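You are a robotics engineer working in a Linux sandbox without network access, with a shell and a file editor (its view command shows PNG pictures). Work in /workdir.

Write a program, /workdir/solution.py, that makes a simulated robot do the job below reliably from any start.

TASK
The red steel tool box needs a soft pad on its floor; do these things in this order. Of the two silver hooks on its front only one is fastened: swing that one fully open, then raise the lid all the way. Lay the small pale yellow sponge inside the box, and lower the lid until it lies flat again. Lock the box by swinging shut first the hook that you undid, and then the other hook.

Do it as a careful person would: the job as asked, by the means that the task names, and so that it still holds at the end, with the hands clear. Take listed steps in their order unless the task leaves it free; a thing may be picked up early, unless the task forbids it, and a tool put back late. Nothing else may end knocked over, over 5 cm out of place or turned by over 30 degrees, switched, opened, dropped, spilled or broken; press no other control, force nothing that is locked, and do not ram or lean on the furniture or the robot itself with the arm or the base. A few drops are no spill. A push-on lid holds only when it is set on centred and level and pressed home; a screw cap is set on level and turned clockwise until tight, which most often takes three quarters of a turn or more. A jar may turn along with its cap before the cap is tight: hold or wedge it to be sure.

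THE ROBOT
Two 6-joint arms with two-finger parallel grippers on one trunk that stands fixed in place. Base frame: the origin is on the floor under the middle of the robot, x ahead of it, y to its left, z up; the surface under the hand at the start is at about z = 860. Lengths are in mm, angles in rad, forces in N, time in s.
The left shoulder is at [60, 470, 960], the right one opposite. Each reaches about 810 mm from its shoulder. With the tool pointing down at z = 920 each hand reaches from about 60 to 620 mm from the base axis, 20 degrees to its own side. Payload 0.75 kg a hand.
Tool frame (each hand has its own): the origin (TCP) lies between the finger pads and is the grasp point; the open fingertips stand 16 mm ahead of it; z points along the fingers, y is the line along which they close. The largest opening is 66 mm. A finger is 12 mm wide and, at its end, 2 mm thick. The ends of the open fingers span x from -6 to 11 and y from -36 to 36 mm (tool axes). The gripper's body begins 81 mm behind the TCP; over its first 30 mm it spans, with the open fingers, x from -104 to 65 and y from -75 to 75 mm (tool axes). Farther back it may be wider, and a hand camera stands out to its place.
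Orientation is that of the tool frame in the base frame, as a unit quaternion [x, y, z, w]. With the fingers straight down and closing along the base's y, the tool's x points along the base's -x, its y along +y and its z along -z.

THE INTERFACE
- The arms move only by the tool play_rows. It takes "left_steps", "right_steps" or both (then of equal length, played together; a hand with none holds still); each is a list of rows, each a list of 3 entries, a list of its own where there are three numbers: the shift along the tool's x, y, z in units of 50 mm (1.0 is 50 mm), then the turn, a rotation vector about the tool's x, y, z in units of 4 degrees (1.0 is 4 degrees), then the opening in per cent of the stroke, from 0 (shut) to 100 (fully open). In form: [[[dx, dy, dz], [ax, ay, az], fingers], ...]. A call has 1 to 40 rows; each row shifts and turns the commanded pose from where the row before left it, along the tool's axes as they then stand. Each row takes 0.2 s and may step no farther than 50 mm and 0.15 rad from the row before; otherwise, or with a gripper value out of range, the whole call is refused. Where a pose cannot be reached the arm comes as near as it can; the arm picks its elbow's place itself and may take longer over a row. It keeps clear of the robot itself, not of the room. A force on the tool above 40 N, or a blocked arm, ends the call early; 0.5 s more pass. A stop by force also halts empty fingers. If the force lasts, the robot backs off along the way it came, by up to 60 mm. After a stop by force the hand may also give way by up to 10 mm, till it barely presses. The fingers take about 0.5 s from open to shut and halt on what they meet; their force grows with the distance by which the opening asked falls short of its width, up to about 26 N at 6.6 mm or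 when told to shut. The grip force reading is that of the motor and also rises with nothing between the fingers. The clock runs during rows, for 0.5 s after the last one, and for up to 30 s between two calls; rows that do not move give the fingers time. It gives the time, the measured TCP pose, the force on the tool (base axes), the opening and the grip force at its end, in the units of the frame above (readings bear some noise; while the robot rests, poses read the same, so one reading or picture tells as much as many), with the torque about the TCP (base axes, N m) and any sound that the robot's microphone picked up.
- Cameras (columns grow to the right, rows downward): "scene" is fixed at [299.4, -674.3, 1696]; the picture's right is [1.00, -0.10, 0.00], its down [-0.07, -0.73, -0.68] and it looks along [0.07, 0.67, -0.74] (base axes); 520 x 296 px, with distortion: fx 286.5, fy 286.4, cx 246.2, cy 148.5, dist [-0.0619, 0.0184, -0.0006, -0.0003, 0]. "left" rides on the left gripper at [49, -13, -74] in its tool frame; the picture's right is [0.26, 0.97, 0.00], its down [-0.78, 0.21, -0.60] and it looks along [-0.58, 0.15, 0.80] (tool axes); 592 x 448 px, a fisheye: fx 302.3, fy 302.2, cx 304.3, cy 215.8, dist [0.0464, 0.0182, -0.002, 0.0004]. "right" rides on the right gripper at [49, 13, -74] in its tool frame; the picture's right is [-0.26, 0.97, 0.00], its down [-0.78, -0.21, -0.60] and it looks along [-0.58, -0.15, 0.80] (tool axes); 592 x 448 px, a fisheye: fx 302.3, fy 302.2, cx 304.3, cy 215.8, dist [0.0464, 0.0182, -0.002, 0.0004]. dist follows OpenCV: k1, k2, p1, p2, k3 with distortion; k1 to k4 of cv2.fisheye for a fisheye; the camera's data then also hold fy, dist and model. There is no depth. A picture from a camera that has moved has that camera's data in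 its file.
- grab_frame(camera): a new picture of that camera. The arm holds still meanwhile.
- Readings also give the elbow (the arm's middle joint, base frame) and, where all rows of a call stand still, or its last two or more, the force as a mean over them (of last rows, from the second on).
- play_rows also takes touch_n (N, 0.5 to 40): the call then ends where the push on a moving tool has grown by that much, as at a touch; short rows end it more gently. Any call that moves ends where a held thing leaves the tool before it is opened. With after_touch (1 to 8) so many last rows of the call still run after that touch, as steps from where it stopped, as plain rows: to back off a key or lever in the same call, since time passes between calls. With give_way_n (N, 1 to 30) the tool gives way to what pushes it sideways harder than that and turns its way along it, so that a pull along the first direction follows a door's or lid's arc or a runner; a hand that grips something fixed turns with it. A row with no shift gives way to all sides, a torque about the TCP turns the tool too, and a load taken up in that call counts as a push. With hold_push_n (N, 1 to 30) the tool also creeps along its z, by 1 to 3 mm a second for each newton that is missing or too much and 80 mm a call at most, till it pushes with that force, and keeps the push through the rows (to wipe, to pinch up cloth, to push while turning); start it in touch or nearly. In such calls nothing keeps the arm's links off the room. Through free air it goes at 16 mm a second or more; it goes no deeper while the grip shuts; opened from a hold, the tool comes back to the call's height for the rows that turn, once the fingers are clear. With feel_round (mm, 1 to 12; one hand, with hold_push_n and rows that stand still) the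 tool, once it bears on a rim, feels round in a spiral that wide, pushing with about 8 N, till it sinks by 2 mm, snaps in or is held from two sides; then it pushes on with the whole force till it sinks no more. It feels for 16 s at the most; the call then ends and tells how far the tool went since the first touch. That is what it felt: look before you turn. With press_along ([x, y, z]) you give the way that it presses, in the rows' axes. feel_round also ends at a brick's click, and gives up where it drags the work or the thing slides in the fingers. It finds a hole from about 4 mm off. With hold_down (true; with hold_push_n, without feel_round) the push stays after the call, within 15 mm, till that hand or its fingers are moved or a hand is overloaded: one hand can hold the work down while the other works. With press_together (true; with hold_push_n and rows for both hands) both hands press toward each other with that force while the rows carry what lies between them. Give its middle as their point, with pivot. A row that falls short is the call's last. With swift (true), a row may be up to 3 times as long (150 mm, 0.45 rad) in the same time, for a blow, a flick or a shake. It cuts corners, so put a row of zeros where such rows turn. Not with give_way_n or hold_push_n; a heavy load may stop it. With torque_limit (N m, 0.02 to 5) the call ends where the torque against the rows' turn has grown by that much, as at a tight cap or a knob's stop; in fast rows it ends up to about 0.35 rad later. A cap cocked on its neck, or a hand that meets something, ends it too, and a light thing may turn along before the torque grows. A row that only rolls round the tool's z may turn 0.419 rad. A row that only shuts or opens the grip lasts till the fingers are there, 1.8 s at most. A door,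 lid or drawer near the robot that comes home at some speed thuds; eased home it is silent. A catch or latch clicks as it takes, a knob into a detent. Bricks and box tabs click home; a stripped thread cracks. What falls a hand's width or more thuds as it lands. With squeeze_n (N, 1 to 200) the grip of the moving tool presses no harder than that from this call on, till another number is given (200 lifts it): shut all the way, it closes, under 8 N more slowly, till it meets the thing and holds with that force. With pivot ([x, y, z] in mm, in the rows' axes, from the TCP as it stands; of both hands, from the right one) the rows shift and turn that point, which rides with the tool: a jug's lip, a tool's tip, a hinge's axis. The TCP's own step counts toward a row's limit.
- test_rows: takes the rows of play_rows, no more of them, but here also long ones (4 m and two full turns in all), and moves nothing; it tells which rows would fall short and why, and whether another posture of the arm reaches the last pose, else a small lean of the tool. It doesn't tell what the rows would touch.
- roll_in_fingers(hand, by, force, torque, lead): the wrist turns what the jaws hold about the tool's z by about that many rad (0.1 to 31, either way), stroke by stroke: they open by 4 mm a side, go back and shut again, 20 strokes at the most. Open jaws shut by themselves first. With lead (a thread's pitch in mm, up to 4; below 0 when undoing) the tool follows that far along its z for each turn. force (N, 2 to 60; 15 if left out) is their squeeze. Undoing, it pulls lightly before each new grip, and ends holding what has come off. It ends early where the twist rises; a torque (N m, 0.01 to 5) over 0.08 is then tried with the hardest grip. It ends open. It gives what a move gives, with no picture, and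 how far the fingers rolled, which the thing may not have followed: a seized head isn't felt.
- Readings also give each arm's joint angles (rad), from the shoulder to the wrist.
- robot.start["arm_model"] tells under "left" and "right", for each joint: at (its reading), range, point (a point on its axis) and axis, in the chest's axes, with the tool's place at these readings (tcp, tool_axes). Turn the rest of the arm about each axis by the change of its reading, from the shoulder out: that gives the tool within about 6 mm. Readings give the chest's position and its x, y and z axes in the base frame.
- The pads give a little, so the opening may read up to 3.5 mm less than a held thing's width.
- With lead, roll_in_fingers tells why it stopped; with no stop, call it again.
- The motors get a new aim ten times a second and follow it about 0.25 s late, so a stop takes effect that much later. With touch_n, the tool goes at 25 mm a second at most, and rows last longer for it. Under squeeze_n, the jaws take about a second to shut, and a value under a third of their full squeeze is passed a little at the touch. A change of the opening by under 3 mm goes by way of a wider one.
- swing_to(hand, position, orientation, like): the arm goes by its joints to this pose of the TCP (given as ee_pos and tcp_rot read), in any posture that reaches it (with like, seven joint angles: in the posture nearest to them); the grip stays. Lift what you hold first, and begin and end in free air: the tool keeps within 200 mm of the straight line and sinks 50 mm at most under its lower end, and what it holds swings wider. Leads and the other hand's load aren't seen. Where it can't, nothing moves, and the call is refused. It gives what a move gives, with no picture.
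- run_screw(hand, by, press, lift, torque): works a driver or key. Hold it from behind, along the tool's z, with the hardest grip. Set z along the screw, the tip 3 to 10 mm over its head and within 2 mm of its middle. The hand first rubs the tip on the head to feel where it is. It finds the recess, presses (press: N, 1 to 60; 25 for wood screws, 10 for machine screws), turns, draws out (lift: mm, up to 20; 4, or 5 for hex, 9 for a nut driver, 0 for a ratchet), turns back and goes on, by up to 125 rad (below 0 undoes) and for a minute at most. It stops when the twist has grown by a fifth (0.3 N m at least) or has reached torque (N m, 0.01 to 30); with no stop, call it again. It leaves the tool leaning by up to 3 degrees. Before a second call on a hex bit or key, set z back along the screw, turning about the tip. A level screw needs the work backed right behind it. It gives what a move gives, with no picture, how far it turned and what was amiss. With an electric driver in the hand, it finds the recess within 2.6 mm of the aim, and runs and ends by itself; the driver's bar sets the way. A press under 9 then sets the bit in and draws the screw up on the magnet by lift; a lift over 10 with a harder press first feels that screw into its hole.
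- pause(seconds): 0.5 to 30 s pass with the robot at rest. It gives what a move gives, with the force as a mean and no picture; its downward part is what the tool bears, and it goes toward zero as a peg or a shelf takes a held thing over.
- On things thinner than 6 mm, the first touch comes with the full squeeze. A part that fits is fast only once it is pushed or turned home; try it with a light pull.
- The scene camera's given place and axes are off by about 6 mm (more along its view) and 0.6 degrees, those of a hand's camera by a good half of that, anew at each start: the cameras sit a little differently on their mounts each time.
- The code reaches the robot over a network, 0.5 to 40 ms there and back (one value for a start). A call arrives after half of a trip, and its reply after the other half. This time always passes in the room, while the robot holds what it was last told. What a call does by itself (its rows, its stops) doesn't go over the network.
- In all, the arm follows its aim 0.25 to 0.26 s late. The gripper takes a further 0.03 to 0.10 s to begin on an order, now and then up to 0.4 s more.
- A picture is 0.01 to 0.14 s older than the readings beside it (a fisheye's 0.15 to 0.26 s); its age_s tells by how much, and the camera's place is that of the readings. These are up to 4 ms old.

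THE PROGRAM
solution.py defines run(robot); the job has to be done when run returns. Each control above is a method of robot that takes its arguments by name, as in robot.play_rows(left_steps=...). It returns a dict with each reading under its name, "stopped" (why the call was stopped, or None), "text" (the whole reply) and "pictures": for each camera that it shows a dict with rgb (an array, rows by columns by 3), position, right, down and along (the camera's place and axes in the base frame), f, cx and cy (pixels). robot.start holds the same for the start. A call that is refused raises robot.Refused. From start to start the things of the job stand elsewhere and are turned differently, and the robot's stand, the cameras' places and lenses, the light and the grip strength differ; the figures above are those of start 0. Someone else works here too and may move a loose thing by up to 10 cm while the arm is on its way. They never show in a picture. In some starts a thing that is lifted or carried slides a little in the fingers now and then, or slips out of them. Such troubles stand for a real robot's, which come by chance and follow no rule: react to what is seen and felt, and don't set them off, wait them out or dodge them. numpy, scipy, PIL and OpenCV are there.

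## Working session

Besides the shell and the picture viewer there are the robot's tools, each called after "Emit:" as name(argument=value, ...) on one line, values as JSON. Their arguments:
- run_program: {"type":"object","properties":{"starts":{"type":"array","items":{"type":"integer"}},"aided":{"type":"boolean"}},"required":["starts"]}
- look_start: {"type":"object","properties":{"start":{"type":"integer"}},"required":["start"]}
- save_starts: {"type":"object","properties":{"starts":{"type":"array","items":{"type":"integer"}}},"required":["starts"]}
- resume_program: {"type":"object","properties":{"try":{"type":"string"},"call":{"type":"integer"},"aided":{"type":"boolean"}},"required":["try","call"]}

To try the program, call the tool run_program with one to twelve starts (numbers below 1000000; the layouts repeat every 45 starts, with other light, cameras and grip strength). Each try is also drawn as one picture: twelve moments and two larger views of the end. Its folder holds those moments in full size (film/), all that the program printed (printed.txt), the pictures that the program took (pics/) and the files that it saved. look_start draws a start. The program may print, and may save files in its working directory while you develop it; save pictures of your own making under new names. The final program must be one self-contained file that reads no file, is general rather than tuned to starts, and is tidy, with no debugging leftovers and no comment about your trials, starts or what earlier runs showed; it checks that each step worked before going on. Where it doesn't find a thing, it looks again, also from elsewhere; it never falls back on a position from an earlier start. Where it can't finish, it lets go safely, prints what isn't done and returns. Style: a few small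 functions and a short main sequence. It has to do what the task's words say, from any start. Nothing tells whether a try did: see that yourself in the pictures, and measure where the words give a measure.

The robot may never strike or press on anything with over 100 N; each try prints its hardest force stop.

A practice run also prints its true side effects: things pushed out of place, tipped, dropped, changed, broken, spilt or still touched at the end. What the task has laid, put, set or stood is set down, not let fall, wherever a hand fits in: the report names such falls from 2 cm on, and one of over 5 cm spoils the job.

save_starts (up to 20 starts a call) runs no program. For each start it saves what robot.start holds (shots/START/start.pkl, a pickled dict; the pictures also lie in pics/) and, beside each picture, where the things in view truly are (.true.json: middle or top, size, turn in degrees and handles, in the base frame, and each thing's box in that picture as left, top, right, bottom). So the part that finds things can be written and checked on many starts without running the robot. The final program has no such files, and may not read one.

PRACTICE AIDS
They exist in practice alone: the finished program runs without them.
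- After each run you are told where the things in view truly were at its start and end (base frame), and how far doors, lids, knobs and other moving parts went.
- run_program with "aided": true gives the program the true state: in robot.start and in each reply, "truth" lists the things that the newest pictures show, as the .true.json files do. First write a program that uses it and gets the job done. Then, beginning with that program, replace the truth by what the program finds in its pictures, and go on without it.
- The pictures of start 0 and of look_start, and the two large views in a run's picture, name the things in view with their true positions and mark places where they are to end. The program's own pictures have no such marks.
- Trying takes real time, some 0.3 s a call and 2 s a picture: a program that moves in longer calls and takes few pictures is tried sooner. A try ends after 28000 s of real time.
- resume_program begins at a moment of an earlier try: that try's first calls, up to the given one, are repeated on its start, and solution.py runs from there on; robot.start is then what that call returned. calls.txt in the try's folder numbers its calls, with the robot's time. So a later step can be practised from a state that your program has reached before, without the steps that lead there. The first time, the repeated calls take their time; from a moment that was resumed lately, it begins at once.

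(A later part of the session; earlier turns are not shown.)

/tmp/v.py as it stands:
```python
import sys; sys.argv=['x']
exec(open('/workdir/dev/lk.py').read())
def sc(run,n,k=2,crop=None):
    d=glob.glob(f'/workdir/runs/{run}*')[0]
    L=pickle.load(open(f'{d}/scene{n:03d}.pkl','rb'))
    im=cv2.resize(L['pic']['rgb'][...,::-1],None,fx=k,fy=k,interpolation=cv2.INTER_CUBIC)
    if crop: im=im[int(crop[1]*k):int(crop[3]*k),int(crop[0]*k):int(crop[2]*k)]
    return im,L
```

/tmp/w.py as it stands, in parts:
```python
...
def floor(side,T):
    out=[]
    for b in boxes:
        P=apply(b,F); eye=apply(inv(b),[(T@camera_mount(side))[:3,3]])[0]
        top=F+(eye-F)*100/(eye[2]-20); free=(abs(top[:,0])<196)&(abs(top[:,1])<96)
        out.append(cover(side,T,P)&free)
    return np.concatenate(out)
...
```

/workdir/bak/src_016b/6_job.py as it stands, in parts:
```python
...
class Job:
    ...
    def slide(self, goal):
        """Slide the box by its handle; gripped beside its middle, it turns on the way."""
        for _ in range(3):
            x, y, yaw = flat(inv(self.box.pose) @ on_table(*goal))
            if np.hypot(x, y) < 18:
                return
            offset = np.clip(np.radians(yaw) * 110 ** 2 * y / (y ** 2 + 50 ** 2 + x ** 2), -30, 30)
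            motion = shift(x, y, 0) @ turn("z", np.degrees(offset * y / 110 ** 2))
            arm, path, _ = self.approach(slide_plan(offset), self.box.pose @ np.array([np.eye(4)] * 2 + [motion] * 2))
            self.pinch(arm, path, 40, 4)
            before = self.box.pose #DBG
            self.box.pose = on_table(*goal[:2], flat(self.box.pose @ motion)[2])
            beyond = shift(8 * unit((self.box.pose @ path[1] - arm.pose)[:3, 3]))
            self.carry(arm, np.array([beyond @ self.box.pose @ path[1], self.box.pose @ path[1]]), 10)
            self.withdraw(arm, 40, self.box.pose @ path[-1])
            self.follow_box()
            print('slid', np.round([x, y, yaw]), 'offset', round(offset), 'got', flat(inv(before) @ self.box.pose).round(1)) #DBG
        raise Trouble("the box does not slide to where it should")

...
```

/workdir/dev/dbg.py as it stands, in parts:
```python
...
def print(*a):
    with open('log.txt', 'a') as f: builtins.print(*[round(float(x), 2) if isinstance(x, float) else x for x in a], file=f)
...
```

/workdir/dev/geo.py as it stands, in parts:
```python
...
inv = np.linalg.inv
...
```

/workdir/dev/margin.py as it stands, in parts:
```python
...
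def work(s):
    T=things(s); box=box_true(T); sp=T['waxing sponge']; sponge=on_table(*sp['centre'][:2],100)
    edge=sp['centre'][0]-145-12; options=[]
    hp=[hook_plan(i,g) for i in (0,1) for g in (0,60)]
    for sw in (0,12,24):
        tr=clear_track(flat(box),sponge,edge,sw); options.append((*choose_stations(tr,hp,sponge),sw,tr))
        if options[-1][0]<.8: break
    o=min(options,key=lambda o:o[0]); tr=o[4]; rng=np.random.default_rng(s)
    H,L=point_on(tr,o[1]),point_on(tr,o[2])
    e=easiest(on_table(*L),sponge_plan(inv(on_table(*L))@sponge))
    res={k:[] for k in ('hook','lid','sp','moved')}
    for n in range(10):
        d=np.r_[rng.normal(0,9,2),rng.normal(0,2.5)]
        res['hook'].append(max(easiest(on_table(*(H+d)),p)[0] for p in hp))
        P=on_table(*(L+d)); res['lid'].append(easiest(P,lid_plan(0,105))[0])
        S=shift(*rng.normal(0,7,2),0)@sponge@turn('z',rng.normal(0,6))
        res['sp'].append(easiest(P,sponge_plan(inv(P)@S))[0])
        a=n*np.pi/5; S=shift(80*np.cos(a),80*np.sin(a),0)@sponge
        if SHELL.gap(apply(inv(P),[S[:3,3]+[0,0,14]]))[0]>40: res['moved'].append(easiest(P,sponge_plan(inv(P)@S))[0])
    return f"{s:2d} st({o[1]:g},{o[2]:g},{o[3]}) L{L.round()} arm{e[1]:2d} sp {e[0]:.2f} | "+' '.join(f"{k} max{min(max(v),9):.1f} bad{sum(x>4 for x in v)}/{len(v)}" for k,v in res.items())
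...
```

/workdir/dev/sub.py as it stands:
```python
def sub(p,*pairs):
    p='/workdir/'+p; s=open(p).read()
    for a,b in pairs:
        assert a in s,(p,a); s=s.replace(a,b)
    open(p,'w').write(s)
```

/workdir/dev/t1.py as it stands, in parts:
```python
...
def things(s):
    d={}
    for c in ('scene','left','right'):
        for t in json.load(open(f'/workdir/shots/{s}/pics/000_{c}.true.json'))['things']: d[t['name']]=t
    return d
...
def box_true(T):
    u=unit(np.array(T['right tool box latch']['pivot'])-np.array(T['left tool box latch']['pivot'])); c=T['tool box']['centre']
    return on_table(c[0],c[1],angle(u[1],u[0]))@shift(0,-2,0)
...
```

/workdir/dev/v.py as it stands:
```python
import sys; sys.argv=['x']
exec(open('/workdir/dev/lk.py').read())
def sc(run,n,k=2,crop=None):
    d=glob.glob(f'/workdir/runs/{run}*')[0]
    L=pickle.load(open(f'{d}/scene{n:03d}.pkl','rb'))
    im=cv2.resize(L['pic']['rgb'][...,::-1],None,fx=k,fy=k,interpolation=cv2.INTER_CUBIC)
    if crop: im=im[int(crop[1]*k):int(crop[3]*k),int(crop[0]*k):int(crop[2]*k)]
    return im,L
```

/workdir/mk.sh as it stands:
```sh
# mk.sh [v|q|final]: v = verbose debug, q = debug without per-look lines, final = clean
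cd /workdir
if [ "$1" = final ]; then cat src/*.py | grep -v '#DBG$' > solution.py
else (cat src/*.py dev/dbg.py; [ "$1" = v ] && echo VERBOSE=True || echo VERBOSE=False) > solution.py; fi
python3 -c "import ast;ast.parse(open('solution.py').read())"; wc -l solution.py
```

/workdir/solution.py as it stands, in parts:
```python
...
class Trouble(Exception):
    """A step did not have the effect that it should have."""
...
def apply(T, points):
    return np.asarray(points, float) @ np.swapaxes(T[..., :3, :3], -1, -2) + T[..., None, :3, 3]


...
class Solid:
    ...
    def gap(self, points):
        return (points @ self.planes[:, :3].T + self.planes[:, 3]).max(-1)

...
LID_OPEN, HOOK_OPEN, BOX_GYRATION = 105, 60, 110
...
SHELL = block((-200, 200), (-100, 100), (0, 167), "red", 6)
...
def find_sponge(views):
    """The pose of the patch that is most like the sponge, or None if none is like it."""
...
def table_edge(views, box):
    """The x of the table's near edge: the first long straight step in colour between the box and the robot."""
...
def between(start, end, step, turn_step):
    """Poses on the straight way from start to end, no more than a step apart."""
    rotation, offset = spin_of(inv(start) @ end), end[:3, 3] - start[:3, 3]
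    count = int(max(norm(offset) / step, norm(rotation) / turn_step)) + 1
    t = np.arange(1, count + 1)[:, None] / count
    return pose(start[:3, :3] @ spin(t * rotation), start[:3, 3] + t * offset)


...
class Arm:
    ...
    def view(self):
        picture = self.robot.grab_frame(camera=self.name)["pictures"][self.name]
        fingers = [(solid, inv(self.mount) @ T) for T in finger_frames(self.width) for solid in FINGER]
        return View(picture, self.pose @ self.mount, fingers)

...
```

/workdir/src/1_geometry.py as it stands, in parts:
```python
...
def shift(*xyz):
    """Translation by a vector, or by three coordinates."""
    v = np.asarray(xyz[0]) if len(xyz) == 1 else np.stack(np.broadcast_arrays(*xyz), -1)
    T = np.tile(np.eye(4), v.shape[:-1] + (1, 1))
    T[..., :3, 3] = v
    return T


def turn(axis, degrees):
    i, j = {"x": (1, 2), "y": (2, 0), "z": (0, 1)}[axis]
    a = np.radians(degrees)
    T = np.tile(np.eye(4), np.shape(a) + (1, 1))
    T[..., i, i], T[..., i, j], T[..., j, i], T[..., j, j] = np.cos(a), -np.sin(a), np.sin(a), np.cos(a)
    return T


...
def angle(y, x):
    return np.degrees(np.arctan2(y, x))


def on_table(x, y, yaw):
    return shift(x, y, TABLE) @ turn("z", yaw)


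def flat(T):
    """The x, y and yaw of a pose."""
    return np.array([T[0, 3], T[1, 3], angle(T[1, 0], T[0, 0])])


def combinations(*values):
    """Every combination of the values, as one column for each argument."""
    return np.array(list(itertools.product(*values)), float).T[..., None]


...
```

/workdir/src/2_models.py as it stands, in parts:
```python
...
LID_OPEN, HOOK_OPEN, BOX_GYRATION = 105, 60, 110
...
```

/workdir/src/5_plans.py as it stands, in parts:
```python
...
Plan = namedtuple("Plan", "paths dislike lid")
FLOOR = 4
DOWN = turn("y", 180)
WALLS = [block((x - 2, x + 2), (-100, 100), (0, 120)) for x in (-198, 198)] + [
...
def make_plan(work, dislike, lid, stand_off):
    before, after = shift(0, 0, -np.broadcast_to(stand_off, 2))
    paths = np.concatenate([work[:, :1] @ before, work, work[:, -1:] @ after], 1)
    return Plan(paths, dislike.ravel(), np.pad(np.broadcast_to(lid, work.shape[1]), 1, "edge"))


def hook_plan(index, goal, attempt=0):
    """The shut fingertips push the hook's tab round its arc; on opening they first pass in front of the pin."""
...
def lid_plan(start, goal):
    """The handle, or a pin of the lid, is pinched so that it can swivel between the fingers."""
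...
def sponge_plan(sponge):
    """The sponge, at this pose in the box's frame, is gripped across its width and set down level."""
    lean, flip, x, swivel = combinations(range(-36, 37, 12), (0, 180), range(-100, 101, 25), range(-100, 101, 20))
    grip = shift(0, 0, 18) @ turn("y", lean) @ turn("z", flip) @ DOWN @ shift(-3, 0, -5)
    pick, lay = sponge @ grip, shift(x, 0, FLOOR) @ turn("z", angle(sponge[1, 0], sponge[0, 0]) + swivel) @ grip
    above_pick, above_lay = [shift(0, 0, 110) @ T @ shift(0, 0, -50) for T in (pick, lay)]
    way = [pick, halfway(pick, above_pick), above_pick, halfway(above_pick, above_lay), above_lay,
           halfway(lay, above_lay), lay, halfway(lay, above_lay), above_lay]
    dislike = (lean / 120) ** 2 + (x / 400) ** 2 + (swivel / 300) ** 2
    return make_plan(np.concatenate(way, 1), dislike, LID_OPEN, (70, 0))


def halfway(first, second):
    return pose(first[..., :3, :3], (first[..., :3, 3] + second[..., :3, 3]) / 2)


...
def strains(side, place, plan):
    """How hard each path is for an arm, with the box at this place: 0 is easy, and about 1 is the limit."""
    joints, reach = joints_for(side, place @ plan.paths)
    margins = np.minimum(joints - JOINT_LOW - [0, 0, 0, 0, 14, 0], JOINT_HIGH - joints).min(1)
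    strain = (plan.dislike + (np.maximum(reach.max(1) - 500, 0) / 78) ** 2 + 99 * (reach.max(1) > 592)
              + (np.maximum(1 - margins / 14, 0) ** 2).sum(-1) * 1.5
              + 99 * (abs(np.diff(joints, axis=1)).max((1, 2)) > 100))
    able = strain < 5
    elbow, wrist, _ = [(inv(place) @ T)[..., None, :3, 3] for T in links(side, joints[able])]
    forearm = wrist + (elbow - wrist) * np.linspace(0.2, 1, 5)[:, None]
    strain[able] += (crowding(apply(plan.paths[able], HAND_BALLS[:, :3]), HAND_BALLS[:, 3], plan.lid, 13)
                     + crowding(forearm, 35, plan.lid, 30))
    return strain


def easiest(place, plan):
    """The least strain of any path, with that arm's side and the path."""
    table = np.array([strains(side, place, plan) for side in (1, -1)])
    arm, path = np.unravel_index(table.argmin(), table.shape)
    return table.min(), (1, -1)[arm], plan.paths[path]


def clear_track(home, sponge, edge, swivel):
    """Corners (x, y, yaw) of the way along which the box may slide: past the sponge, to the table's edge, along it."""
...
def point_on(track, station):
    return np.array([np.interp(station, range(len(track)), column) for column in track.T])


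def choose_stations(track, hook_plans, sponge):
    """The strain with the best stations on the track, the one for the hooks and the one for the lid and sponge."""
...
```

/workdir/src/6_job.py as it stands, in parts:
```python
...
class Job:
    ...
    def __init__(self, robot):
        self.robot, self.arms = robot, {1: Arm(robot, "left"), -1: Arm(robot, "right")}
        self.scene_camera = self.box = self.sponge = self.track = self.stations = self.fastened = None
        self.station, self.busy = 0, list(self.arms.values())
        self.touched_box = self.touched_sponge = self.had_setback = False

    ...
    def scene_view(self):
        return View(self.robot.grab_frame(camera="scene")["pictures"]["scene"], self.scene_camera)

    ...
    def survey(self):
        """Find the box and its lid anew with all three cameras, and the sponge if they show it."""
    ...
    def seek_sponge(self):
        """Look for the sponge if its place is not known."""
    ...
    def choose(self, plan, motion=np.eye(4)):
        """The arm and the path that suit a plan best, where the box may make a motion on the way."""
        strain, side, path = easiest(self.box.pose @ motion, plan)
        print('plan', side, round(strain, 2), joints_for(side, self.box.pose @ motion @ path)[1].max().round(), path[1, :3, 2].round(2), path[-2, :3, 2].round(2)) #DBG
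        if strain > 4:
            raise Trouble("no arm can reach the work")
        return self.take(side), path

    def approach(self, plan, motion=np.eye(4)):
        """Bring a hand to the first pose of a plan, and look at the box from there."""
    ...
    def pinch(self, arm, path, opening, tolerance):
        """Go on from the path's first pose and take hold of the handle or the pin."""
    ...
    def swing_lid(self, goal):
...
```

```bash
cd /workdir && cat > dev/m2.py <<'EOF'
import sys; sys.argv0=list(sys.argv)
exec(open('/workdir/dev/v.py').read())
import time
def sp_plan(sponge,leans,xs,ys=(0,),tilts=(0,)):
    lean, flip, x, swivel, y, tilt = combinations(leans, (0, 180), xs, range(-100, 101, 20), ys, tilts)
    grip = shift(0, 0, 18) @ turn("y", lean) @ turn('x',tilt) @ turn("z", flip) @ DOWN @ shift(-3, 0, -5)
    pick, lay = sponge @ grip, shift(x, y, FLOOR) @ turn("z", angle(sponge[1, 0], sponge[0, 0]) + swivel) @ grip
    above_pick, above_lay = [shift(0, 0, 110) @ T @ shift(0, 0, -50) for T in (pick, lay)]
    way = [pick, halfway(pick, above_pick), above_pick, halfway(above_pick, above_lay), above_lay,
           halfway(lay, above_lay), lay, halfway(lay, above_lay), above_lay]
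    dislike = (lean / 120) ** 2 + (x / 400) ** 2 + (swivel / 300) ** 2 + (tilt/40)**2
    return make_plan(np.concatenate(way, 1), dislike, LID_OPEN, (70, 0))
cases={'119':((529,144,-84),(414,-105),258.8)}
for s in (39,43,25,34):
    T=things(s); sp=T['waxing sponge']['centre']; cases[s]=(flat(box_true(T)),sp[:2],sp[0]-150)
for k,(home,sp,edge) in cases.items():
    sponge=on_table(*sp,100); tr=clear_track(np.array(home,float),sponge,edge,0); sys.stdout.write(f'{k} {tr.round().tolist()} {sp}\n')
    st=np.r_[1.5:2:0.25,2:3.01:0.125]
    for name,kw in dict(now=dict(leans=range(-36,37,12),xs=range(-100,101,25)),l48=dict(leans=range(-48,49,12),xs=range(-100,101,25)),
                        fine=dict(leans=range(-48,49,6),xs=range(-120,121,15))).items():
        rows=[[],[],[]]
        for q in st:
            P=on_table(*point_on(tr,q)); pl=sp_plan(inv(P)@sponge,**kw)
            for j,side in enumerate((1,-1)): rows[j].append(min(strains(side,P,pl).min(),9.9))
            rows[2].append(min(easiest(P,lid_plan(0,105))[0],9.9))
        for j in range(3 if name=='now' else 2): sys.stdout.write(f"  {name:5s}{'LRl'[j]} "+' '.join(f'{v:.1f}' for v in rows[j])+'\n')
EOF
time python3 dev/m2.py
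```

```text
119 [[529.0, 144.0, -84.0], [529.0, 169.0, -84.0], [364.0, 169.0, -84.0], [344.0, 310.0, -84.0]] (414, -105)
  now  L 5.0 5.5 5.6 6.0 5.1 5.5 3.2 1.4 1.4 1.4 1.4
  now  R 9.9 3.9 2.3 2.7 3.9 9.9 9.9 9.9 9.9 9.9 9.9
  now  l 0.2 0.0 0.0 0.0 0.0 0.0 0.0 0.0 0.0 0.0 0.0
  l48  L 5.0 5.5 5.6 6.0 5.1 5.3 3.2 1.4 1.3 0.6 0.6
  l48  R 9.9 3.9 1.9 2.7 3.9 5.4 9.9 9.9 9.9 9.9 9.9
  fine L 5.4 5.1 5.1 5.0 5.1 5.2 3.2 0.9 0.9 0.6 0.6
  fine R 5.6 3.5 1.9 2.5 3.6 5.0 9.0 9.9 9.9 9.9 9.9
39 [[486.0, 116.0, -90.0], [486.0, 201.0, -90.0], [305.0, 201.0, -90.0], [285.0, 310.0, -90.0]] [350.0, -70.0]
  now  L 9.9 9.9 5.2 9.9 5.3 2.4 2.1 1.1 0.8 0.4 0.4
  now  R 5.9 3.3 1.2 1.5 3.3 3.6 9.9 9.9 9.9 9.9 9.9
  now  l 0.0 0.0 0.0 0.0 0.0 0.0 0.0 0.1 0.0 0.0 0.0
  l48  L 7.8 5.5 5.2 9.9 5.3 2.4 2.1 1.1 0.8 0.4 0.4
  l48  R 3.0 1.9 1.2 1.5 2.0 2.5 9.0 9.4 9.9 9.9 9.9
  fine L 5.0 5.0 5.2 5.1 5.4 2.4 2.1 1.1 0.7 0.4 0.4
  fine R 3.1 1.5 1.1 1.3 1.6 2.4 3.3 8.0 9.9 9.9 9.9
43 [[448.0, -58.0, 109.0], [448.0, -58.0, 109.0], [305.0, -58.0, 109.0], [285.0, 310.0, 109.0]] [350.0, -370.0]
  now  L 9.9 9.9 9.9 9.9 9.9 9.9 9.9 9.9 9.9 9.9 9.9
  now  R 9.9 7.6 5.4 3.1 1.6 1.2 1.9 2.5 9.7 9.9 9.9
  now  l 0.0 0.0 0.0 0.0 0.0 0.1 0.2 0.0 0.0 0.0 0.1
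  l48  L 9.9 9.9 9.9 9.9 9.9 9.9 9.9 9.9 9.9 9.9 9.9
  l48  R 5.3 7.6 5.4 3.1 1.6 1.2 1.9 2.5 3.4 9.9 9.9
  fine L 9.9 9.9 9.9 9.9 9.9 9.9 9.9 9.9 9.9 9.9 9.9
  fine R 5.9 5.6 4.7 2.2 1.0 1.0 1.6 1.7 3.6 9.9 9.9
25 [[472.0, 162.0, 96.0], [472.0, 162.0, 96.0], [305.0, 162.0, 96.0], [285.0, 310.0, 96.0]] [350.0, -120.0]
  now  L 5.3 5.0 9.9 6.4 9.9 5.1 5.1 5.0 4.9 4.8 4.9
  now  R 3.3 1.6 0.9 1.2 2.3 2.7 4.0 9.9 9.9 9.9 9.9
  now  l 0.0 0.0 0.0 0.0 0.0 0.0 0.0 0.0 0.0 0.1 0.4
  l48  L 5.3 5.0 9.9 6.4 9.9 5.1 5.1 5.0 4.9 4.8 4.9
  l48  R 3.3 1.3 0.8 1.1 1.5 2.1 4.0 9.9 9.9 9.9 9.9
  fine L 5.1 5.1 5.3 5.3 5.2 5.1 5.1 5.0 4.9 4.8 4.7
  fine R 2.7 1.3 0.8 1.1 1.4 2.5 4.0 5.4 9.8 9.9 9.9
34 [[554.0, -9.0, 82.0], [554.0, 16.0, 82.0], [405.0, 16.0, 82.0], [385.0, 310.0, 82.0]] [450.0, -270.0]
  now  L 9.9 9.9 9.9 9.9 9.9 9.9 9.9 9.9 9.9 9.9 9.9
  now  R 0.9 0.2 0.1 0.1 0.3 0.7 1.3 4.3 9.9 9.9 9.9
  now  l 0.2 0.1 0.0 0.0 0.0 0.0 0.0 0.0 0.0 0.0 0.0
  l48  L 9.9 9.9 9.9 9.9 9.9 9.9 9.9 9.9 9.9 9.9 9.9
  l48  R 0.8 0.2 0.1 0.1 0.3 0.6 1.0 2.1 9.9 9.9 9.9
  fine L 9.9 9.9 9.9 9.9 9.9 9.9 9.9 9.9 9.9 9.9 9.9
  fine R 0.4 0.2 0.1 0.1 0.2 0.5 1.1 2.5 9.9 9.9 9.9
real	0m30.091s
user	0m28.331s
sys	0m1.521s
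```

```bash
cd /workdir && cp -r src bak/src_023 && sed -n 108,146p src/5_plans.py && sed -n 180,232p src/6_job.py && sed -n 246,306p src/6_job.py && cat dev/faults.py
```

```text
    arm, path = np.unravel_index(table.argmin(), table.shape)
    return table.min(), (1, -1)[arm], plan.paths[path]


def clear_track(home, sponge, edge, swivel):
    """Corners (x, y, yaw) of the way along which the box may slide: past the sponge, to the table's edge, along it."""
    x, y, yaw = home
    near, away = min(edge + 105, x), np.sign(y - sponge[1, 3])
    for aside in y + away * np.r_[0, 25:200:10]:
        corners = np.array([home, (x, aside, yaw), (near, aside, yaw + swivel),
                            (near - 20, away * max(away * aside, 310), yaw + swivel)])
        places = on_table(*np.linspace(corners[1], corners[2], 8).T)
        if SHELL.gap(apply(inv(places), [sponge[:3, 3] + [0, 0, 14]])).min() > 65:
            break
    return corners


def point_on(track, station):
    return np.array([np.interp(station, range(len(track)), column) for column in track.T])


def choose_stations(track, hook_plans, sponge):
    """The strain with the best stations on the track, the one for the hooks and the one for the lid and sponge."""
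    stations = np.r_[0, 1.25:2:0.25, 2:3.01:0.125]
    points = np.array([point_on(track, station) for station in stations])
    hooks, lid = np.full((2, len(stations)), np.inf)
    for i, place in enumerate(on_table(*points.T)):
        if SHELL.gap(apply(inv(place), [(60, y, 900) for y in (-470, 470)])).min() > 125:
            hooks[i] = max(easiest(place, plan)[0] for plan in hook_plans)
            lid[i] = max(easiest(place, plan)[0] for plan in (lid_plan(0, LID_OPEN), sponge_plan(inv(place) @ sponge)))
    gaps = norm(points[:, None, :2] - points[:, :2], axis=-1)
    effort = 0.15 * (gaps > 0) + gaps / 1500
    total = (hooks + effort[0] / 2)[:, None] + (lid + effort[0] / 2) + effort
    i, j = np.unravel_index(total.argmin(), total.shape)
    return max(hooks[i], lid[j]), stations[i], stations[j]


        arm.grip(STROKE)

    def slide(self, goal, tolerance):
        """Slide the box by its handle; gripped beside its middle, it turns on the way."""
        for attempt in range(4):
            x, y, yaw = flat(inv(self.box.pose) @ on_table(*goal))
            if np.hypot(x, y) < tolerance:
                return
            if attempt == 3 or self.box.lid:
                raise Trouble("the box cannot be slid to where it should stand")
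            offset = np.clip(np.radians(yaw) * BOX_GYRATION ** 2 * y / (x ** 2 + y ** 2 + 50 ** 2), -30, 30)
            motion = shift(x, y, 0) @ turn("z", np.degrees(offset * y / BOX_GYRATION ** 2))
            arm, path, _ = self.approach(slide_plan(offset), np.array([np.eye(4)] * 2 + [motion] * 2))
            self.pinch(arm, path, 40, 4)
            before = self.box.pose #DBG
            self.box.pose = on_table(*goal[:2], flat(self.box.pose @ motion)[2])
            end = self.box.pose @ path[1]
            self.carry(arm, np.array([shift(8 * unit((end - arm.pose)[:3, 3])) @ end, end]), 10, resting=True)
            self.withdraw(arm, 40, self.box.pose @ path[-1])
            self.follow_box()
            print('slid', np.round([x, y, yaw]), 'offset', round(offset), 'got', flat(inv(before) @ self.box.pose).round(1)) #DBG

    # ------------------------------------------------------------ the steps

    def prepare(self):
        """Find everything, and choose where the box has to stand for the hooks and for the lid."""
        edge, options = table_edge(self.survey(), self.box), []
        self.seek_sponge()
        hook_plans = [hook_plan(index, goal) for index in (0, 1) for goal in (0, HOOK_OPEN)]
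        for swivel in (0, 12, 24):
            track = clear_track(flat(self.box.pose), self.sponge, edge, swivel)
            options.append((*choose_stations(track, hook_plans, self.sponge), track))
            if options[-1][0] < 0.8:
                break
        strain, *self.stations, self.track = min(options, key=lambda option: option[0])
        print('track', edge, self.track.round().tolist(), round(strain, 2), self.stations) #DBG

    def go_to(self, station):
        """Slide the box along its track, corner by corner."""
        while self.station != station:
            corner = np.floor(self.station) + 1 if station > self.station else np.ceil(self.station) - 1
            stop = np.clip(corner, *sorted((self.station, station)))
            self.slide(point_on(self.track, stop), 18)
            self.station = stop
        if not self.box.lid:
            self.slide(point_on(self.track, station), 30)

    def unhook(self):
        if self.fastened is None:
            self.go_to(self.stations[0])
            _, _, view = self.approach(hook_plan(0, HOOK_OPEN))
            self.fastened = int(self.measure_hook(view, 0) > HOOK_OPEN / 3)
        self.swing_hook(self.fastened, HOOK_OPEN)
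                self.box.hooks[index] = goal
                return
        raise Trouble("the hook did not swing all the way")

    def swing_lid(self, goal):
        if self.box.lid == goal:
            return
        self.go_to(self.stations[1])
        arm, path, _ = self.approach(lid_plan(self.box.lid, goal))
        self.pinch(arm, path, 26, 1.5)
        arc = np.array([*path[2:-1], shift(0, 0, 0 if goal else -3) @ path[-2]])
        self.carry(arm, self.box.pose @ arc, [8] * (len(arc) - 3) + [2 if goal else 1] * 3)
        self.box.lid = goal
        self.withdraw(arm, 26, self.box.pose @ path[-1])
        self.follow_box()
        self.look(arm, 3)

    def hover_over_sponge(self):
        """Bring a hand over the sponge; gives the arm and its path, fitted to where the sponge is seen from there."""
        for _ in range(4):
            self.seek_sponge()
            planned = on_table(*flat(self.sponge))
            arm, path = self.choose(sponge_plan(inv(self.box.pose) @ planned))
            path = self.box.pose @ path
            self.travel(arm, path[0])
            self.sponge = find_sponge([arm.view()])
            if self.sponge is None:
                raise Trouble("the sponge is not where it was")
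            arm.learn(shift(0, 0, TABLE - self.sponge[2, 3]) @ arm.pose)  # its size tells how high the hand is
            x, y, yaw = flat(inv(planned) @ self.sponge)
            yaw = (yaw + 90) % 180 - 90
            print('hover', np.round([x, y, yaw, self.sponge[2, 3] - TABLE])) #DBG
            if np.hypot(x, y) < 20 and abs(yaw) < 15:
                path[:3] = planned @ shift(x, y, 0) @ turn("z", yaw) @ inv(planned) @ path[:3]
                return arm, path
        raise Trouble("the sponge could not be pinned down")

    def lay_sponge(self):
        self.swing_lid(LID_OPEN)
        try:
            arm, path = self.hover_over_sponge()
        except Trouble:
            if self.touched_sponge and any(yellow_area(view, self.box) > 1200 for view in self.views_from_above()):
                print("The sponge slipped into the box and lies out of the fingers' reach there.")
                return
            raise
        self.touched_sponge = True
        arm.move(path[:2], 6)
        width = arm.grip(0, 5)
        print('width', width) #DBG
        if not 8 < width < 55:
            raise Trouble("the fingers missed the sponge")
        self.carry(arm, path[2:8], 10)
        self.withdraw(arm, STROKE, path[8])
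        area = yellow_area(arm.view(), self.box)
        arm.move(path[9:])
        print('laid', area) #DBG
        if area < 1200:
            raise Trouble("the sponge is not seen in the box")

    # ------------------------------------------------------------ setbacks
FAULTS = {81: 'drop_table', 152: 'drop_box', 929: 'drop_rim', 229: 'sponge_moved', 925: 'box_moved', 488: 'lid_slip', 937: 'drop_box', 199: 'box_moved_late', 909: 'sponge_lost'}
_carry, _lay, _unhook, _lid, _init = Job.carry, Job.lay_sponge, Job.unhook, Job.swing_lid, Job.__init__
def init(self, robot):
    _init(self, robot); x = robot.start['pictures']['scene']['position'][0]
    self.fault = FAULTS[min(FAULTS, key=lambda k: abs(k - x))]; print('FAULT', self.fault)
def fire(self, *names):
    if self.fault in names:
        name, self.fault = self.fault, None; print('FIRE', name); return name
def carry(self, arm, poses, steps, **k):
    name = fire(self, 'drop_table', 'drop_box', 'drop_rim') if len(poses) == 6 else fire(self, 'lid_slip') if len(poses) > 10 else None
    if name:
        arm.move(poses[:{'drop_table': 2, 'drop_rim': 3, 'drop_box': 4, 'lid_slip': 3}[name]])
        arm.grip(STROKE); arm.grip(0, 5)
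        raise Trouble('injected loss')
    return _carry(self, arm, poses, steps, **k)
def lay(self):
    if fire(self, 'sponge_moved'): self.sponge = shift(60, -80, 0) @ self.sponge @ turn('z', 40)
    if fire(self, 'sponge_lost'): self.sponge = None
    return _lay(self)
def unhook(self):
    if fire(self, 'box_moved'):
        self.box.pose = shift(-30, 90, 0) @ self.box.pose; self.track[0, :2] += [-30, 90]
    return _unhook(self)
def lid(self, goal):
    if goal == 0 and fire(self, 'box_moved_late'): self.box.pose = shift(0, -70, 0) @ self.box.pose
    return _lid(self, goal)
Job.__init__, Job.carry, Job.lay_sponge, Job.unhook, Job.swing_lid = init, carry, lay, unhook, lid
```

```bash
cd /workdir && python3 - <<'EOF'
exec(open('dev/sub.py').read())
sub('src/5_plans.py',
('FLOOR = 4\n','FLOOR, STRAIN_LIMIT = 4, 4\n'),
('combinations(range(-36, 37, 12), (0, 180)','combinations(range(-48, 49, 12), (0, 180)'),
('0 is easy, and about 1 is the limit."""','0 is easy, and about 1 is awkward."""'),
('''def clear_track(home, sponge, edge, swivel):
''','''def clearance(place, sponge):
    """How far the sponge's middle lies from the box at this place; below 0 it is inside."""
    return SHELL.gap(apply(inv(place) @ sponge, [(0, 0, 14)]))[..., 0]


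def clear_track(home, sponge, edge, swivel):
'''),
('''        places = on_table(*np.linspace(corners[1], corners[2], 8).T)
        if SHELL.gap(apply(inv(places), [sponge[:3, 3] + [0, 0, 14]])).min() > 65:
''','''        if clearance(on_table(*np.linspace(corners[1], corners[2], 8).T), sponge).min() > 65:
'''))
sub('src/6_job.py',
('''        self.scene_camera = self.box = self.sponge = self.track = self.stations = self.fastened = None
''','''        self.scene_camera = self.box = self.sponge = self.fastened = None
        self.home = self.edge = self.track = self.stations = None
'''),
('if strain > 4:','if strain > STRAIN_LIMIT:'),
('''    def slide(self, goal, tolerance):
''','''    # ------------------------------------------------------------ moving the box

    def plan_track(self):
        """Choose the box's way past the sponge, and where on it the box has to stand for the hooks and for the lid."""
        hook_plans, options = [hook_plan(index, goal) for index in (0, 1) for goal in (0, HOOK_OPEN)], []
        for swivel in (0, 12, 24):
            track = clear_track(self.home, self.sponge, self.edge, swivel)
            options.append((*choose_stations(track, hook_plans, self.sponge), track))
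            if options[-1][0] < 0.8:
                break
        strain, *self.stations, self.track = min(options, key=lambda option: option[0])
        print('track', self.edge, self.track.round().tolist(), round(strain, 2), self.stations) #DBG
        if self.station < 2:  # the box is not past the sponge yet
            self.station = 0

    def mind_sponge(self, goal):
        """Plan another track if the sponge has been put where the box would run into it."""
        sponge = find_sponge([self.scene_view(), *(arm.view() for arm in self.arms.values() if arm not in self.busy)])
        if sponge is not None:
            gaps = clearance(np.array([self.box.pose, *between(self.box.pose, goal, 20, 5)]), sponge)
            print('mind', gaps[0].round(), gaps.min().round(), (sponge - self.sponge)[:2, 3].round()) #DBG
            if gaps.min() < min(30, gaps[0] - 10):
                self.sponge = sponge
                self.plan_track()
                raise Trouble("the sponge lies in the box's way")

    def slide(self, goal):
'''),
('if np.hypot(x, y) < tolerance:\n                return','if np.hypot(x, y) < 18:\n                return'),
('''            self.pinch(arm, path, 40, 4)
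''','''            if not self.touched_sponge:
                self.mind_sponge(self.box.pose @ motion)
            self.pinch(arm, path, 40, 4)
'''),
('''    # ------------------------------------------------------------ the steps

    def prepare(self):
        """Find everything, and choose where the box has to stand for the hooks and for the lid."""
        edge, options = table_edge(self.survey(), self.box), []
        self.seek_sponge()
        hook_plans = [hook_plan(index, goal) for index in (0, 1) for goal in (0, HOOK_OPEN)]
        for swivel in (0, 12, 24):
            track = clear_track(flat(self.box.pose), self.sponge, edge, swivel)
            options.append((*choose_stations(track, hook_plans, self.sponge), track))
            if options[-1][0] < 0.8:
                break
        strain, *self.stations, self.track = min(options, key=lambda option: option[0])
        print('track', edge, self.track.round().tolist(), round(strain, 2), self.stations) #DBG

    def go_to(self, station):
        """Slide the box along its track, corner by corner."""
        while self.station != station:
            corner = np.floor(self.station) + 1 if station > self.station else np.ceil(self.station) - 1
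            stop = np.clip(corner, *sorted((self.station, station)))
            self.slide(point_on(self.track, stop), 18)
            self.station = stop
        if not self.box.lid:
            self.slide(point_on(self.track, station), 30)
''','''    def go_to(self, station):
        """Slide the box along its track, corner by corner."""
        corners = [corner for corner in (1, 2) if (corner - self.station) * (corner - station) < 0]
        for stop in sorted([*corners, station], key=lambda stop: abs(stop - self.station)):
            self.slide(point_on(self.track, stop))
            self.station = stop

    def make_room(self, sponge):
        """If no arm can fetch the sponge from the table, slide the box to a better place for that."""
        strain = easiest(self.box.pose, sponge_plan(inv(self.box.pose) @ sponge))[0]
        if strain > STRAIN_LIMIT and clearance(self.box.pose, sponge) > 0:
            print('make room', strain) #DBG
            self.plan_track()
            self.swing_lid(0)
            self.swing_lid(LID_OPEN)

    # ------------------------------------------------------------ the steps

    def prepare(self):
        views = self.survey()
        self.home, self.edge = flat(self.box.pose), table_edge(views, self.box)
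        self.seek_sponge()
        self.plan_track()
'''),
('''        self.go_to(self.stations[1])
        arm, path, _ = self.approach(lid_plan''','''        if goal == LID_OPEN:
            self.go_to(self.stations[1])
        arm, path, _ = self.approach(lid_plan'''),
('''            planned = on_table(*flat(self.sponge))
''','''            planned = on_table(*flat(self.sponge))
            self.make_room(planned)
'''))
EOF
bash mk.sh final; awk 'length>120{print FILENAME": "FNR": "length}' solution.py; cp solution.py /tmp/new.py; cp bak/final_023.py solution.py
cat dev/t1.py | head -12
python3 - <<'EOF'
s=open('/workdir/dev/margin.py').read()
s=s.replace("edge=sp['centre'][0]-145-12; options=[]","rng=np.random.default_rng(s+100); off=np.r_[rng.normal(0,7,2),0]; box=shift(off)@box; sponge=shift(off+np.r_[rng.normal(0,5,2),0])@sponge; edge=sp['centre'][0]-145-6+off[0]+rng.normal(0,3); options=[]")
s=s.replace("res['hook'].append(max(easiest(on_table(*(H+d)),p)[0] for p in hp))","res['hook'].append(max(easiest(on_table(*(H+d)),p)[0] for p in hp) if o[1]>2.3 else 0)")
open('/workdir/dev/margin.py','w').write(s)
EOF
(OMP_NUM_THREADS=1 nohup python3 dev/margin.py > /tmp/margin2.txt 2>&1 &) ; for i in $(seq 56); do sleep 10; pgrep -f dev/margin.py >/dev/null || break; done; cat /tmp/margin2.txt
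```

```text
1139 solution.py
import sys,json,pickle,glob; sys.path.insert(0,'/workdir')
exec(''.join(open(f).read() for f in sorted(glob.glob('/workdir/src/*.py'))))
np.set_printoptions(precision=2, suppress=True, linewidth=200)
def things(s):
    d={}
    for c in ('scene','left','right'):
        for t in json.load(open(f'/workdir/shots/{s}/pics/000_{c}.true.json'))['things']: d[t['name']]=t
    return d
def start(s): return pickle.load(open(f'/workdir/shots/{s}/start.pkl','rb'))
def box_true(T):
    u=unit(np.array(T['right tool box latch']['pivot'])-np.array(T['left tool box latch']['pivot'])); c=T['tool box']['centre']
    return on_table(c[0],c[1],angle(u[1],u[0]))@shift(0,-2,0)
 0 st(1.75,1.75,0) L[ 335.  -76. -100.] arm-1 sp 0.02 | hook max0.0 bad0/10 lid max0.1 bad0/10 sp max0.0 bad0/10 moved max0.5 bad0/7
 1 st(2.625,2.25,0) L[293.  14.  97.] arm-1 sp 0.08 | hook max0.6 bad0/10 lid max0.0 bad0/10 sp max0.3 bad0/10 moved max0.2 bad0/10
 2 st(2,2,0) L[307. 126. -87.] arm-1 sp 0.42 | hook max0.0 bad0/10 lid max0.0 bad0/10 sp max0.5 bad0/10 moved max0.5 bad0/8
 3 st(2,2,0) L[365.  84. -73.] arm-1 sp 0.54 | hook max0.0 bad0/10 lid max0.2 bad0/10 sp max0.8 bad0/10 moved max1.1 bad0/9
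 4 st(2,2,0) L[308. 137. -90.] arm-1 sp 0.39 | hook max0.0 bad0/10 lid max0.0 bad0/10 sp max0.6 bad0/10 moved max2.6 bad0/7
 5 st(2,2,0) L[303. 113. -92.] arm-1 sp 0.18 | hook max0.0 bad0/10 lid max0.0 bad0/10 sp max0.4 bad0/10 moved max1.9 bad0/6
 6 st(2.75,2.75,0) L[298. 272. -87.] arm 1 sp 0.49 | hook max0.0 bad0/10 lid max0.1 bad0/10 sp max1.2 bad0/10 moved max9.0 bad3/10
 7 st(2.625,2.25,0) L[297.  28.  98.] arm-1 sp 0.08 | hook max0.5 bad0/10 lid max0.1 bad0/10 sp max0.2 bad0/10 moved max0.2 bad0/10
 8 st(2,2,0) L[327. 124. -92.] arm-1 sp 0.27 | hook max0.0 bad0/10 lid max0.0 bad0/10 sp max0.6 bad0/10 moved max2.1 bad0/8
 9 st(2.875,2.125,0) L[410.  11.  94.] arm-1 sp 0.57 | hook max6.1 bad1/10 lid max0.1 bad0/10 sp max1.9 bad0/10 moved max1.3 bad0/10
10 st(3,2,12) L[352.  59.  94.] arm-1 sp 0.18 | hook max0.8 bad0/10 lid max0.0 bad0/10 sp max0.5 bad0/10 moved max0.4 bad0/7
11 st(3,2.125,12) L[350.  21.  93.] arm-1 sp 0.12 | hook max0.8 bad0/10 lid max0.1 bad0/10 sp max0.3 bad0/10 moved max0.2 bad0/10
12 st(2,2,0) L[292. -80. -81.] arm-1 sp 0.01 | hook max0.0 bad0/10 lid max0.0 bad0/10 sp max0.0 bad0/10 moved max0.0 bad0/6
13 st(2,2,0) L[318. 154. -76.] arm-1 sp 0.84 | hook max0.0 bad0/10 lid max0.0 bad0/10 sp max1.7 bad0/10 moved max1.2 bad0/10
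14 st(2,2,0) L[302. 118. -81.] arm-1 sp 0.30 | hook max0.0 bad0/10 lid max0.0 bad0/10 sp max0.6 bad0/10 moved max0.4 bad0/7
15 st(2.875,2,0) L[311.  94.  87.] arm-1 sp 0.14 | hook max0.6 bad0/10 lid max0.0 bad0/10 sp max0.2 bad0/10 moved max0.3 bad0/7
16 st(2.625,2.375,0) L[292.  59.  95.] arm-1 sp 0.10 | hook max0.6 bad0/10 lid max0.0 bad0/10 sp max0.3 bad0/10 moved max0.1 bad0/10
17 st(3,2.125,0) L[351.  16.  98.] arm-1 sp 0.43 | hook max0.7 bad0/10 lid max0.1 bad0/10 sp max1.6 bad0/10 moved max1.6 bad0/10
18 st(2,2,0) L[301.  62. -85.] arm-1 sp 0.11 | hook max0.0 bad0/10 lid max0.0 bad0/10 sp max0.2 bad0/10 moved max0.2 bad0/10
19 st(2.125,2.125,0) L[296.  51. -90.] arm-1 sp 0.09 | hook max0.0 bad0/10 lid max0.0 bad0/10 sp max0.1 bad0/10 moved max0.6 bad0/8
20 st(1.75,1.75,0) L[347. -88. -95.] arm-1 sp 0.02 | hook max0.0 bad0/10 lid max0.0 bad0/10 sp max0.0 bad0/10 moved max0.1 bad0/6
21 st(2,2,0) L[307. 116. -76.] arm-1 sp 0.31 | hook max0.0 bad0/10 lid max0.0 bad0/10 sp max0.5 bad0/10 moved max0.5 bad0/8
22 st(3,2.125,12) L[336.  50.  96.] arm-1 sp 0.11 | hook max0.5 bad0/10 lid max0.0 bad0/10 sp max0.7 bad0/10 moved max0.9 bad0/10
23 st(2.375,2,0) L[300. 118.  99.] arm-1 sp 0.46 | hook max0.3 bad0/10 lid max0.0 bad0/10 sp max1.2 bad0/10 moved max1.2 bad0/7
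24 st(3,2.125,0) L[352. -12.  92.] arm-1 sp 0.12 | hook max1.1 bad0/10 lid max0.1 bad0/10 sp max0.6 bad0/10 moved max0.5 bad0/10
25 st(2.25,2,0) L[284. 143.  96.] arm-1 sp 0.42 | hook max0.0 bad0/10 lid max0.0 bad0/10 sp max0.9 bad0/10 moved max0.8 bad0/7
26 st(2.875,2.125,0) L[298.  52.  84.] arm-1 sp 0.07 | hook max0.8 bad0/10 lid max0.0 bad0/10 sp max0.1 bad0/10 moved max0.1 bad0/8
27 st(1.5,1.5,0) L[362. -93. -97.] arm-1 sp 0.02 | hook max0.0 bad0/10 lid max0.1 bad0/10 sp max0.0 bad0/10 moved max0.1 bad0/8
28 st(2,2,0) L[311.  99. -90.] arm-1 sp 0.26 | hook max0.0 bad0/10 lid max0.0 bad0/10 sp max0.3 bad0/10 moved max0.4 bad0/7
29 st(2.75,2.75,0) L[341. 269. -84.] arm 1 sp 0.87 | hook max0.0 bad0/10 lid max0.0 bad0/10 sp max3.5 bad0/10 moved max9.0 bad5/10
30 st(2.875,2,0) L[306. 130.  85.] arm-1 sp 0.16 | hook max0.9 bad0/10 lid max0.0 bad0/10 sp max0.6 bad0/10 moved max0.5 bad0/7
31 st(2,2,0) L[359.  76. -79.] arm-1 sp 0.33 | hook max0.0 bad0/10 lid max0.1 bad0/10 sp max0.7 bad0/10 moved max0.4 bad0/7
32 st(2,2,0) L[309. 123. -74.] arm-1 sp 0.41 | hook max0.0 bad0/10 lid max0.0 bad0/10 sp max0.9 bad0/10 moved max1.0 bad0/7
33 st(2,2,0) L[299.  96. -89.] arm-1 sp 0.21 | hook max0.0 bad0/10 lid max0.0 bad0/10 sp max0.2 bad0/10 moved max0.3 bad0/6
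34 st(2.875,2,12) L[410.  15.  94.] arm-1 sp 0.52 | hook max2.0 bad0/10 lid max0.1 bad0/10 sp max3.2 bad0/10 moved max3.2 bad0/8
35 st(2,2,0) L[314.  79. -89.] arm-1 sp 0.18 | hook max0.0 bad0/10 lid max0.0 bad0/10 sp max0.2 bad0/10 moved max0.2 bad0/10
36 st(2.875,2,0) L[307.  51.  83.] arm-1 sp 0.07 | hook max0.6 bad0/10 lid max0.0 bad0/10 sp max0.1 bad0/10 moved max0.1 bad0/7
37 st(1.75,1.75,0) L[ 337.  111. -102.] arm-1 sp 0.16 | hook max0.0 bad0/10 lid max0.1 bad0/10 sp max1.1 bad0/10 moved max5.3 bad1/7
38 st(2,2,0) L[288. 103. -91.] arm-1 sp 0.17 | hook max0.0 bad0/10 lid max0.0 bad0/10 sp max0.3 bad0/10 moved max2.0 bad0/8
39 st(2.75,2.75,0) L[284. 278. -90.] arm 1 sp 0.51 | hook max0.0 bad0/10 lid max0.1 bad0/10 sp max1.0 bad0/10 moved max9.0 bad4/10
40 st(2,2,0) L[291. 176.  90.] arm-1 sp 0.80 | hook max0.0 bad0/10 lid max0.0 bad0/10 sp max0.9 bad0/10 moved max1.1 bad0/7
41 st(2.875,2.125,0) L[342.  41.  89.] arm-1 sp 0.10 | hook max1.0 bad0/10 lid max0.0 bad0/10 sp max0.1 bad0/10 moved max0.1 bad0/10
42 st(2,2,0) L[302. 140. -89.] arm-1 sp 0.55 | hook max0.0 bad0/10 lid max0.0 bad0/10 sp max0.6 bad0/10 moved max0.7 bad0/6
43 st(2.625,2.375,0) L[284.  86. 109.] arm-1 sp 0.95 | hook max0.1 bad0/10 lid max0.1 bad0/10 sp max1.8 bad0/10 moved max1.7 bad0/10
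44 st(2,2,0) L[301.  96. -90.] arm-1 sp 0.19 | hook max0.0 bad0/10 lid max0.0 bad0/10 sp max0.3 bad0/10 moved max0.7 bad0/6
```

```bash
cd /workdir; cat > dev/m3.py <<'EOF'
import sys; sys.argv0=list(sys.argv)
exec(open('/workdir/dev/v.py').read())
hp=[hook_plan(i,g) for i in (0,1) for g in (0,60)]
W=sys.stdout.write
for s in (9,34):
    T=things(s); sp=T['waxing sponge']['centre']; home=flat(box_true(T)); W(f'{s} {home.round()} {sp}\n')
    sponge=on_table(*sp[:2],100)
    for sw in (0,12,24):
        tr=clear_track(home,sponge,sp[0]-145,sw)
        for q in (2.625,2.75,2.875,3):
            p=point_on(tr,q); base=SHELL.gap(apply(inv(on_table(*p)), [(60, y, 900) for y in (-470, 470)])).min()
            r=[max(easiest(on_table(*(p+d)),pl)[0] for pl in hp) for d in ((0,0,0),(15,0,0),(-15,0,0),(0,15,0),(0,-15,0),(0,0,4),(0,0,-4))]
            W(f'  sw{sw} {q} {p.round()} base{base:.0f} '+' '.join(f'{min(v,9.9):.1f}' for v in r)+'\n')
    for q in (3,3.25,3.5):
        tr=clear_track(home,sponge,sp[0]-145,0); p=tr[3]+(q-3)*np.array([0,300,0]); base=SHELL.gap(apply(inv(on_table(*p)), [(60, y, 900) for y in (-470, 470)])).min()
        W(f'  ext {p.round()} base{base:.0f} '+' '.join(f'{min(easiest(on_table(*p),pl)[0],9.9):.1f}' for pl in hp)+'\n')
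EOF
time python3 dev/m3.py; grep -h '^plan\|^track\|^==' runs/0{17,20,21}_start{9,34,54}/log.txt 2>/dev/null | cut -c1-150 | grep -A2 'track\|hook' | head -70
```

```text
9 [583. -40.  94.] [450.0, -370.0, 874.0]
  sw0 2.625 [398. 179.  94.] base245 9.9 9.9 4.9 5.7 9.9 5.6 9.9
  sw0 2.75 [395. 223.  94.] base229 5.2 5.8 1.7 2.1 5.5 1.8 5.8
  sw0 2.875 [392. 266.  94.] base216 1.8 5.8 1.6 1.8 1.8 1.5 2.0
  sw0 3 [390. 310.  94.] base217 2.2 2.3 1.3 2.5 2.0 1.5 2.7
  sw12 2.625 [398. 179. 106.] base218 1.5 4.4 1.3 1.5 1.6 1.2 1.8
  sw12 2.75 [395. 223. 106.] base193 1.2 1.7 0.9 1.1 1.3 1.0 1.6
  sw12 2.875 [392. 266. 106.] base186 0.9 1.3 0.7 1.0 1.0 0.7 1.2
  sw12 3 [390. 310. 106.] base179 1.0 1.3 0.8 1.1 1.0 0.8 1.3
  sw24 2.625 [398. 179. 118.] base225 0.8 1.1 0.6 0.7 0.9 0.6 1.0
  sw24 2.75 [395. 223. 118.] base195 0.6 0.9 0.4 0.5 0.7 0.4 0.7
  sw24 2.875 [392. 266. 118.] base166 0.4 0.6 0.3 0.4 0.4 0.3 0.5
  sw24 3 [390. 310. 118.] base146 0.4 0.5 0.2 0.4 0.4 0.3 0.6
  ext [390. 310.  94.] base217 2.2 1.6 1.6 0.9
  ext [390. 385.  94.] base223 3.2 1.4 2.7 1.2
  ext [390. 460.  94.] base228 2.0 0.9 4.8 1.6
34 [554.  -9.  82.] [450.0, -270.0, 874.0]
  sw0 2.625 [398. 200.  82.] base272 9.9 9.9 9.9 9.9 9.9 9.9 9.9
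  sw0 2.75 [395. 236.  82.] base265 9.9 9.9 6.4 9.9 9.9 6.2 9.9
  sw0 2.875 [392. 273.  82.] base257 9.9 9.9 2.9 9.9 6.8 5.5 9.9
  sw0 3 [390. 310.  82.] base249 9.9 9.9 3.5 9.3 9.9 3.2 9.9
  sw12 2.625 [398. 200.  94.] base240 5.7 9.9 2.1 5.6 5.8 4.5 9.9
  sw12 2.75 [395. 236.  94.] base225 2.1 5.8 1.6 1.9 5.3 1.7 5.8
  sw12 2.875 [392. 273.  94.] base218 1.8 5.9 1.7 2.0 1.8 1.6 2.1
  sw12 3 [390. 310.  94.] base218 2.3 2.3 1.4 2.5 2.0 1.9 2.7
  sw24 2.625 [398. 200. 106.] base201 1.6 1.8 1.1 1.4 1.5 1.2 1.9
  sw24 2.75 [395. 236. 106.] base193 1.1 1.7 0.8 1.1 1.3 0.9 1.4
  sw24 2.875 [392. 273. 106.] base186 1.0 1.3 0.8 1.0 1.0 0.7 1.3
  sw24 3 [390. 310. 106.] base180 1.0 1.3 0.9 1.1 1.0 0.8 1.3
  ext [390. 310.  82.] base249 5.9 2.1 9.9 1.9
  ext [390. 385.  82.] base239 2.4 1.2 8.0 1.9
  ext [390. 460.  82.] base228 2.4 1.0 4.4 1.7
track 287.12 [[570.0, -35.0, 94.0], [570.0, -35.0, 94.0], [392.0, -35.0, 94.0], [372.0, 310.0, 94.0]] 1.32 [3.0, 2.125]
== open the fastened hook
plan -1 0.61 547.0 [ 0.5  -0.66 -0.56] [ 0.5  -0.66 -0.56]
plan 1 0.14 498.0 [-0.64 -0.49 -0.59] [-0.64 -0.49 -0.59]
--
== shut the hook that was undone
plan 1 0.08 495.0 [-0.5  -0.43 -0.75] [-0.5  -0.43 -0.75]
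plan 1 1.36 588.0 [-0.39  0.37 -0.84] [-0.66  0.37 -0.66]
== shut the other hook
plan 1 1.5 565.0 [-0.56  0.17 -0.81] [-0.7   0.17 -0.7 ]
== put the box back
--
track 288.98 [[544.0, -7.0, 83.0], [544.0, 18.0, 83.0], [394.0, 18.0, 95.0], [374.0, 310.0, 95.0]] 1.35 [3.0, 2.0]
== open the fastened hook
plan 1 0.54 547.0 [-0.64 -0.59 -0.49] [-0.64 -0.59 -0.49]
plan 1 0.25 524.0 [-0.5  -0.66 -0.56] [-0.5  -0.66 -0.56]
== open the fastened hook
plan 1 0.25 524.0 [-0.5  -0.66 -0.56] [-0.5  -0.66 -0.56]
plan 1 0.08 495.0 [-0.5  -0.43 -0.75] [-0.5  -0.43 -0.75]
--
== shut the hook that was undone
plan 1 0.08 495.0 [-0.5  -0.43 -0.75] [-0.5  -0.43 -0.75]
plan 1 1.23 584.0 [-0.39  0.37 -0.84] [-0.66  0.37 -0.66]
== shut the other hook
plan 1 1.17 554.0 [-0.56  0.17 -0.81] [-0.7   0.17 -0.7 ]
== put the box back
--
track 296.54 [[580.0, -36.0, 94.0], [580.0, -36.0, 94.0], [402.0, -36.0, 94.0], [382.0, 310.0, 94.0]] 1.66 [2.875, 2.125]
== open the fastened hook
plan -1 0.74 553.0 [ 0.5  -0.66 -0.56] [ 0.5  -0.66 -0.56]
plan 1 0.14 504.0 [-0.64 -0.49 -0.59] [-0.64 -0.49 -0.59]
--
== shut the hook that was undone
plan 1 0.08 505.0 [-0.5  -0.43 -0.75] [-0.5  -0.43 -0.75]
plan 1 1.83 575.0 [-0.41  0.26 -0.88] [-0.68  0.26 -0.68]
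== shut the other hook
plan 1 1.44 560.0 [-0.56  0.17 -0.81] [-0.7   0.17 -0.7 ]
== put the box back
real	0m42.848s
user	0m42.585s
sys	0m0.321s
```

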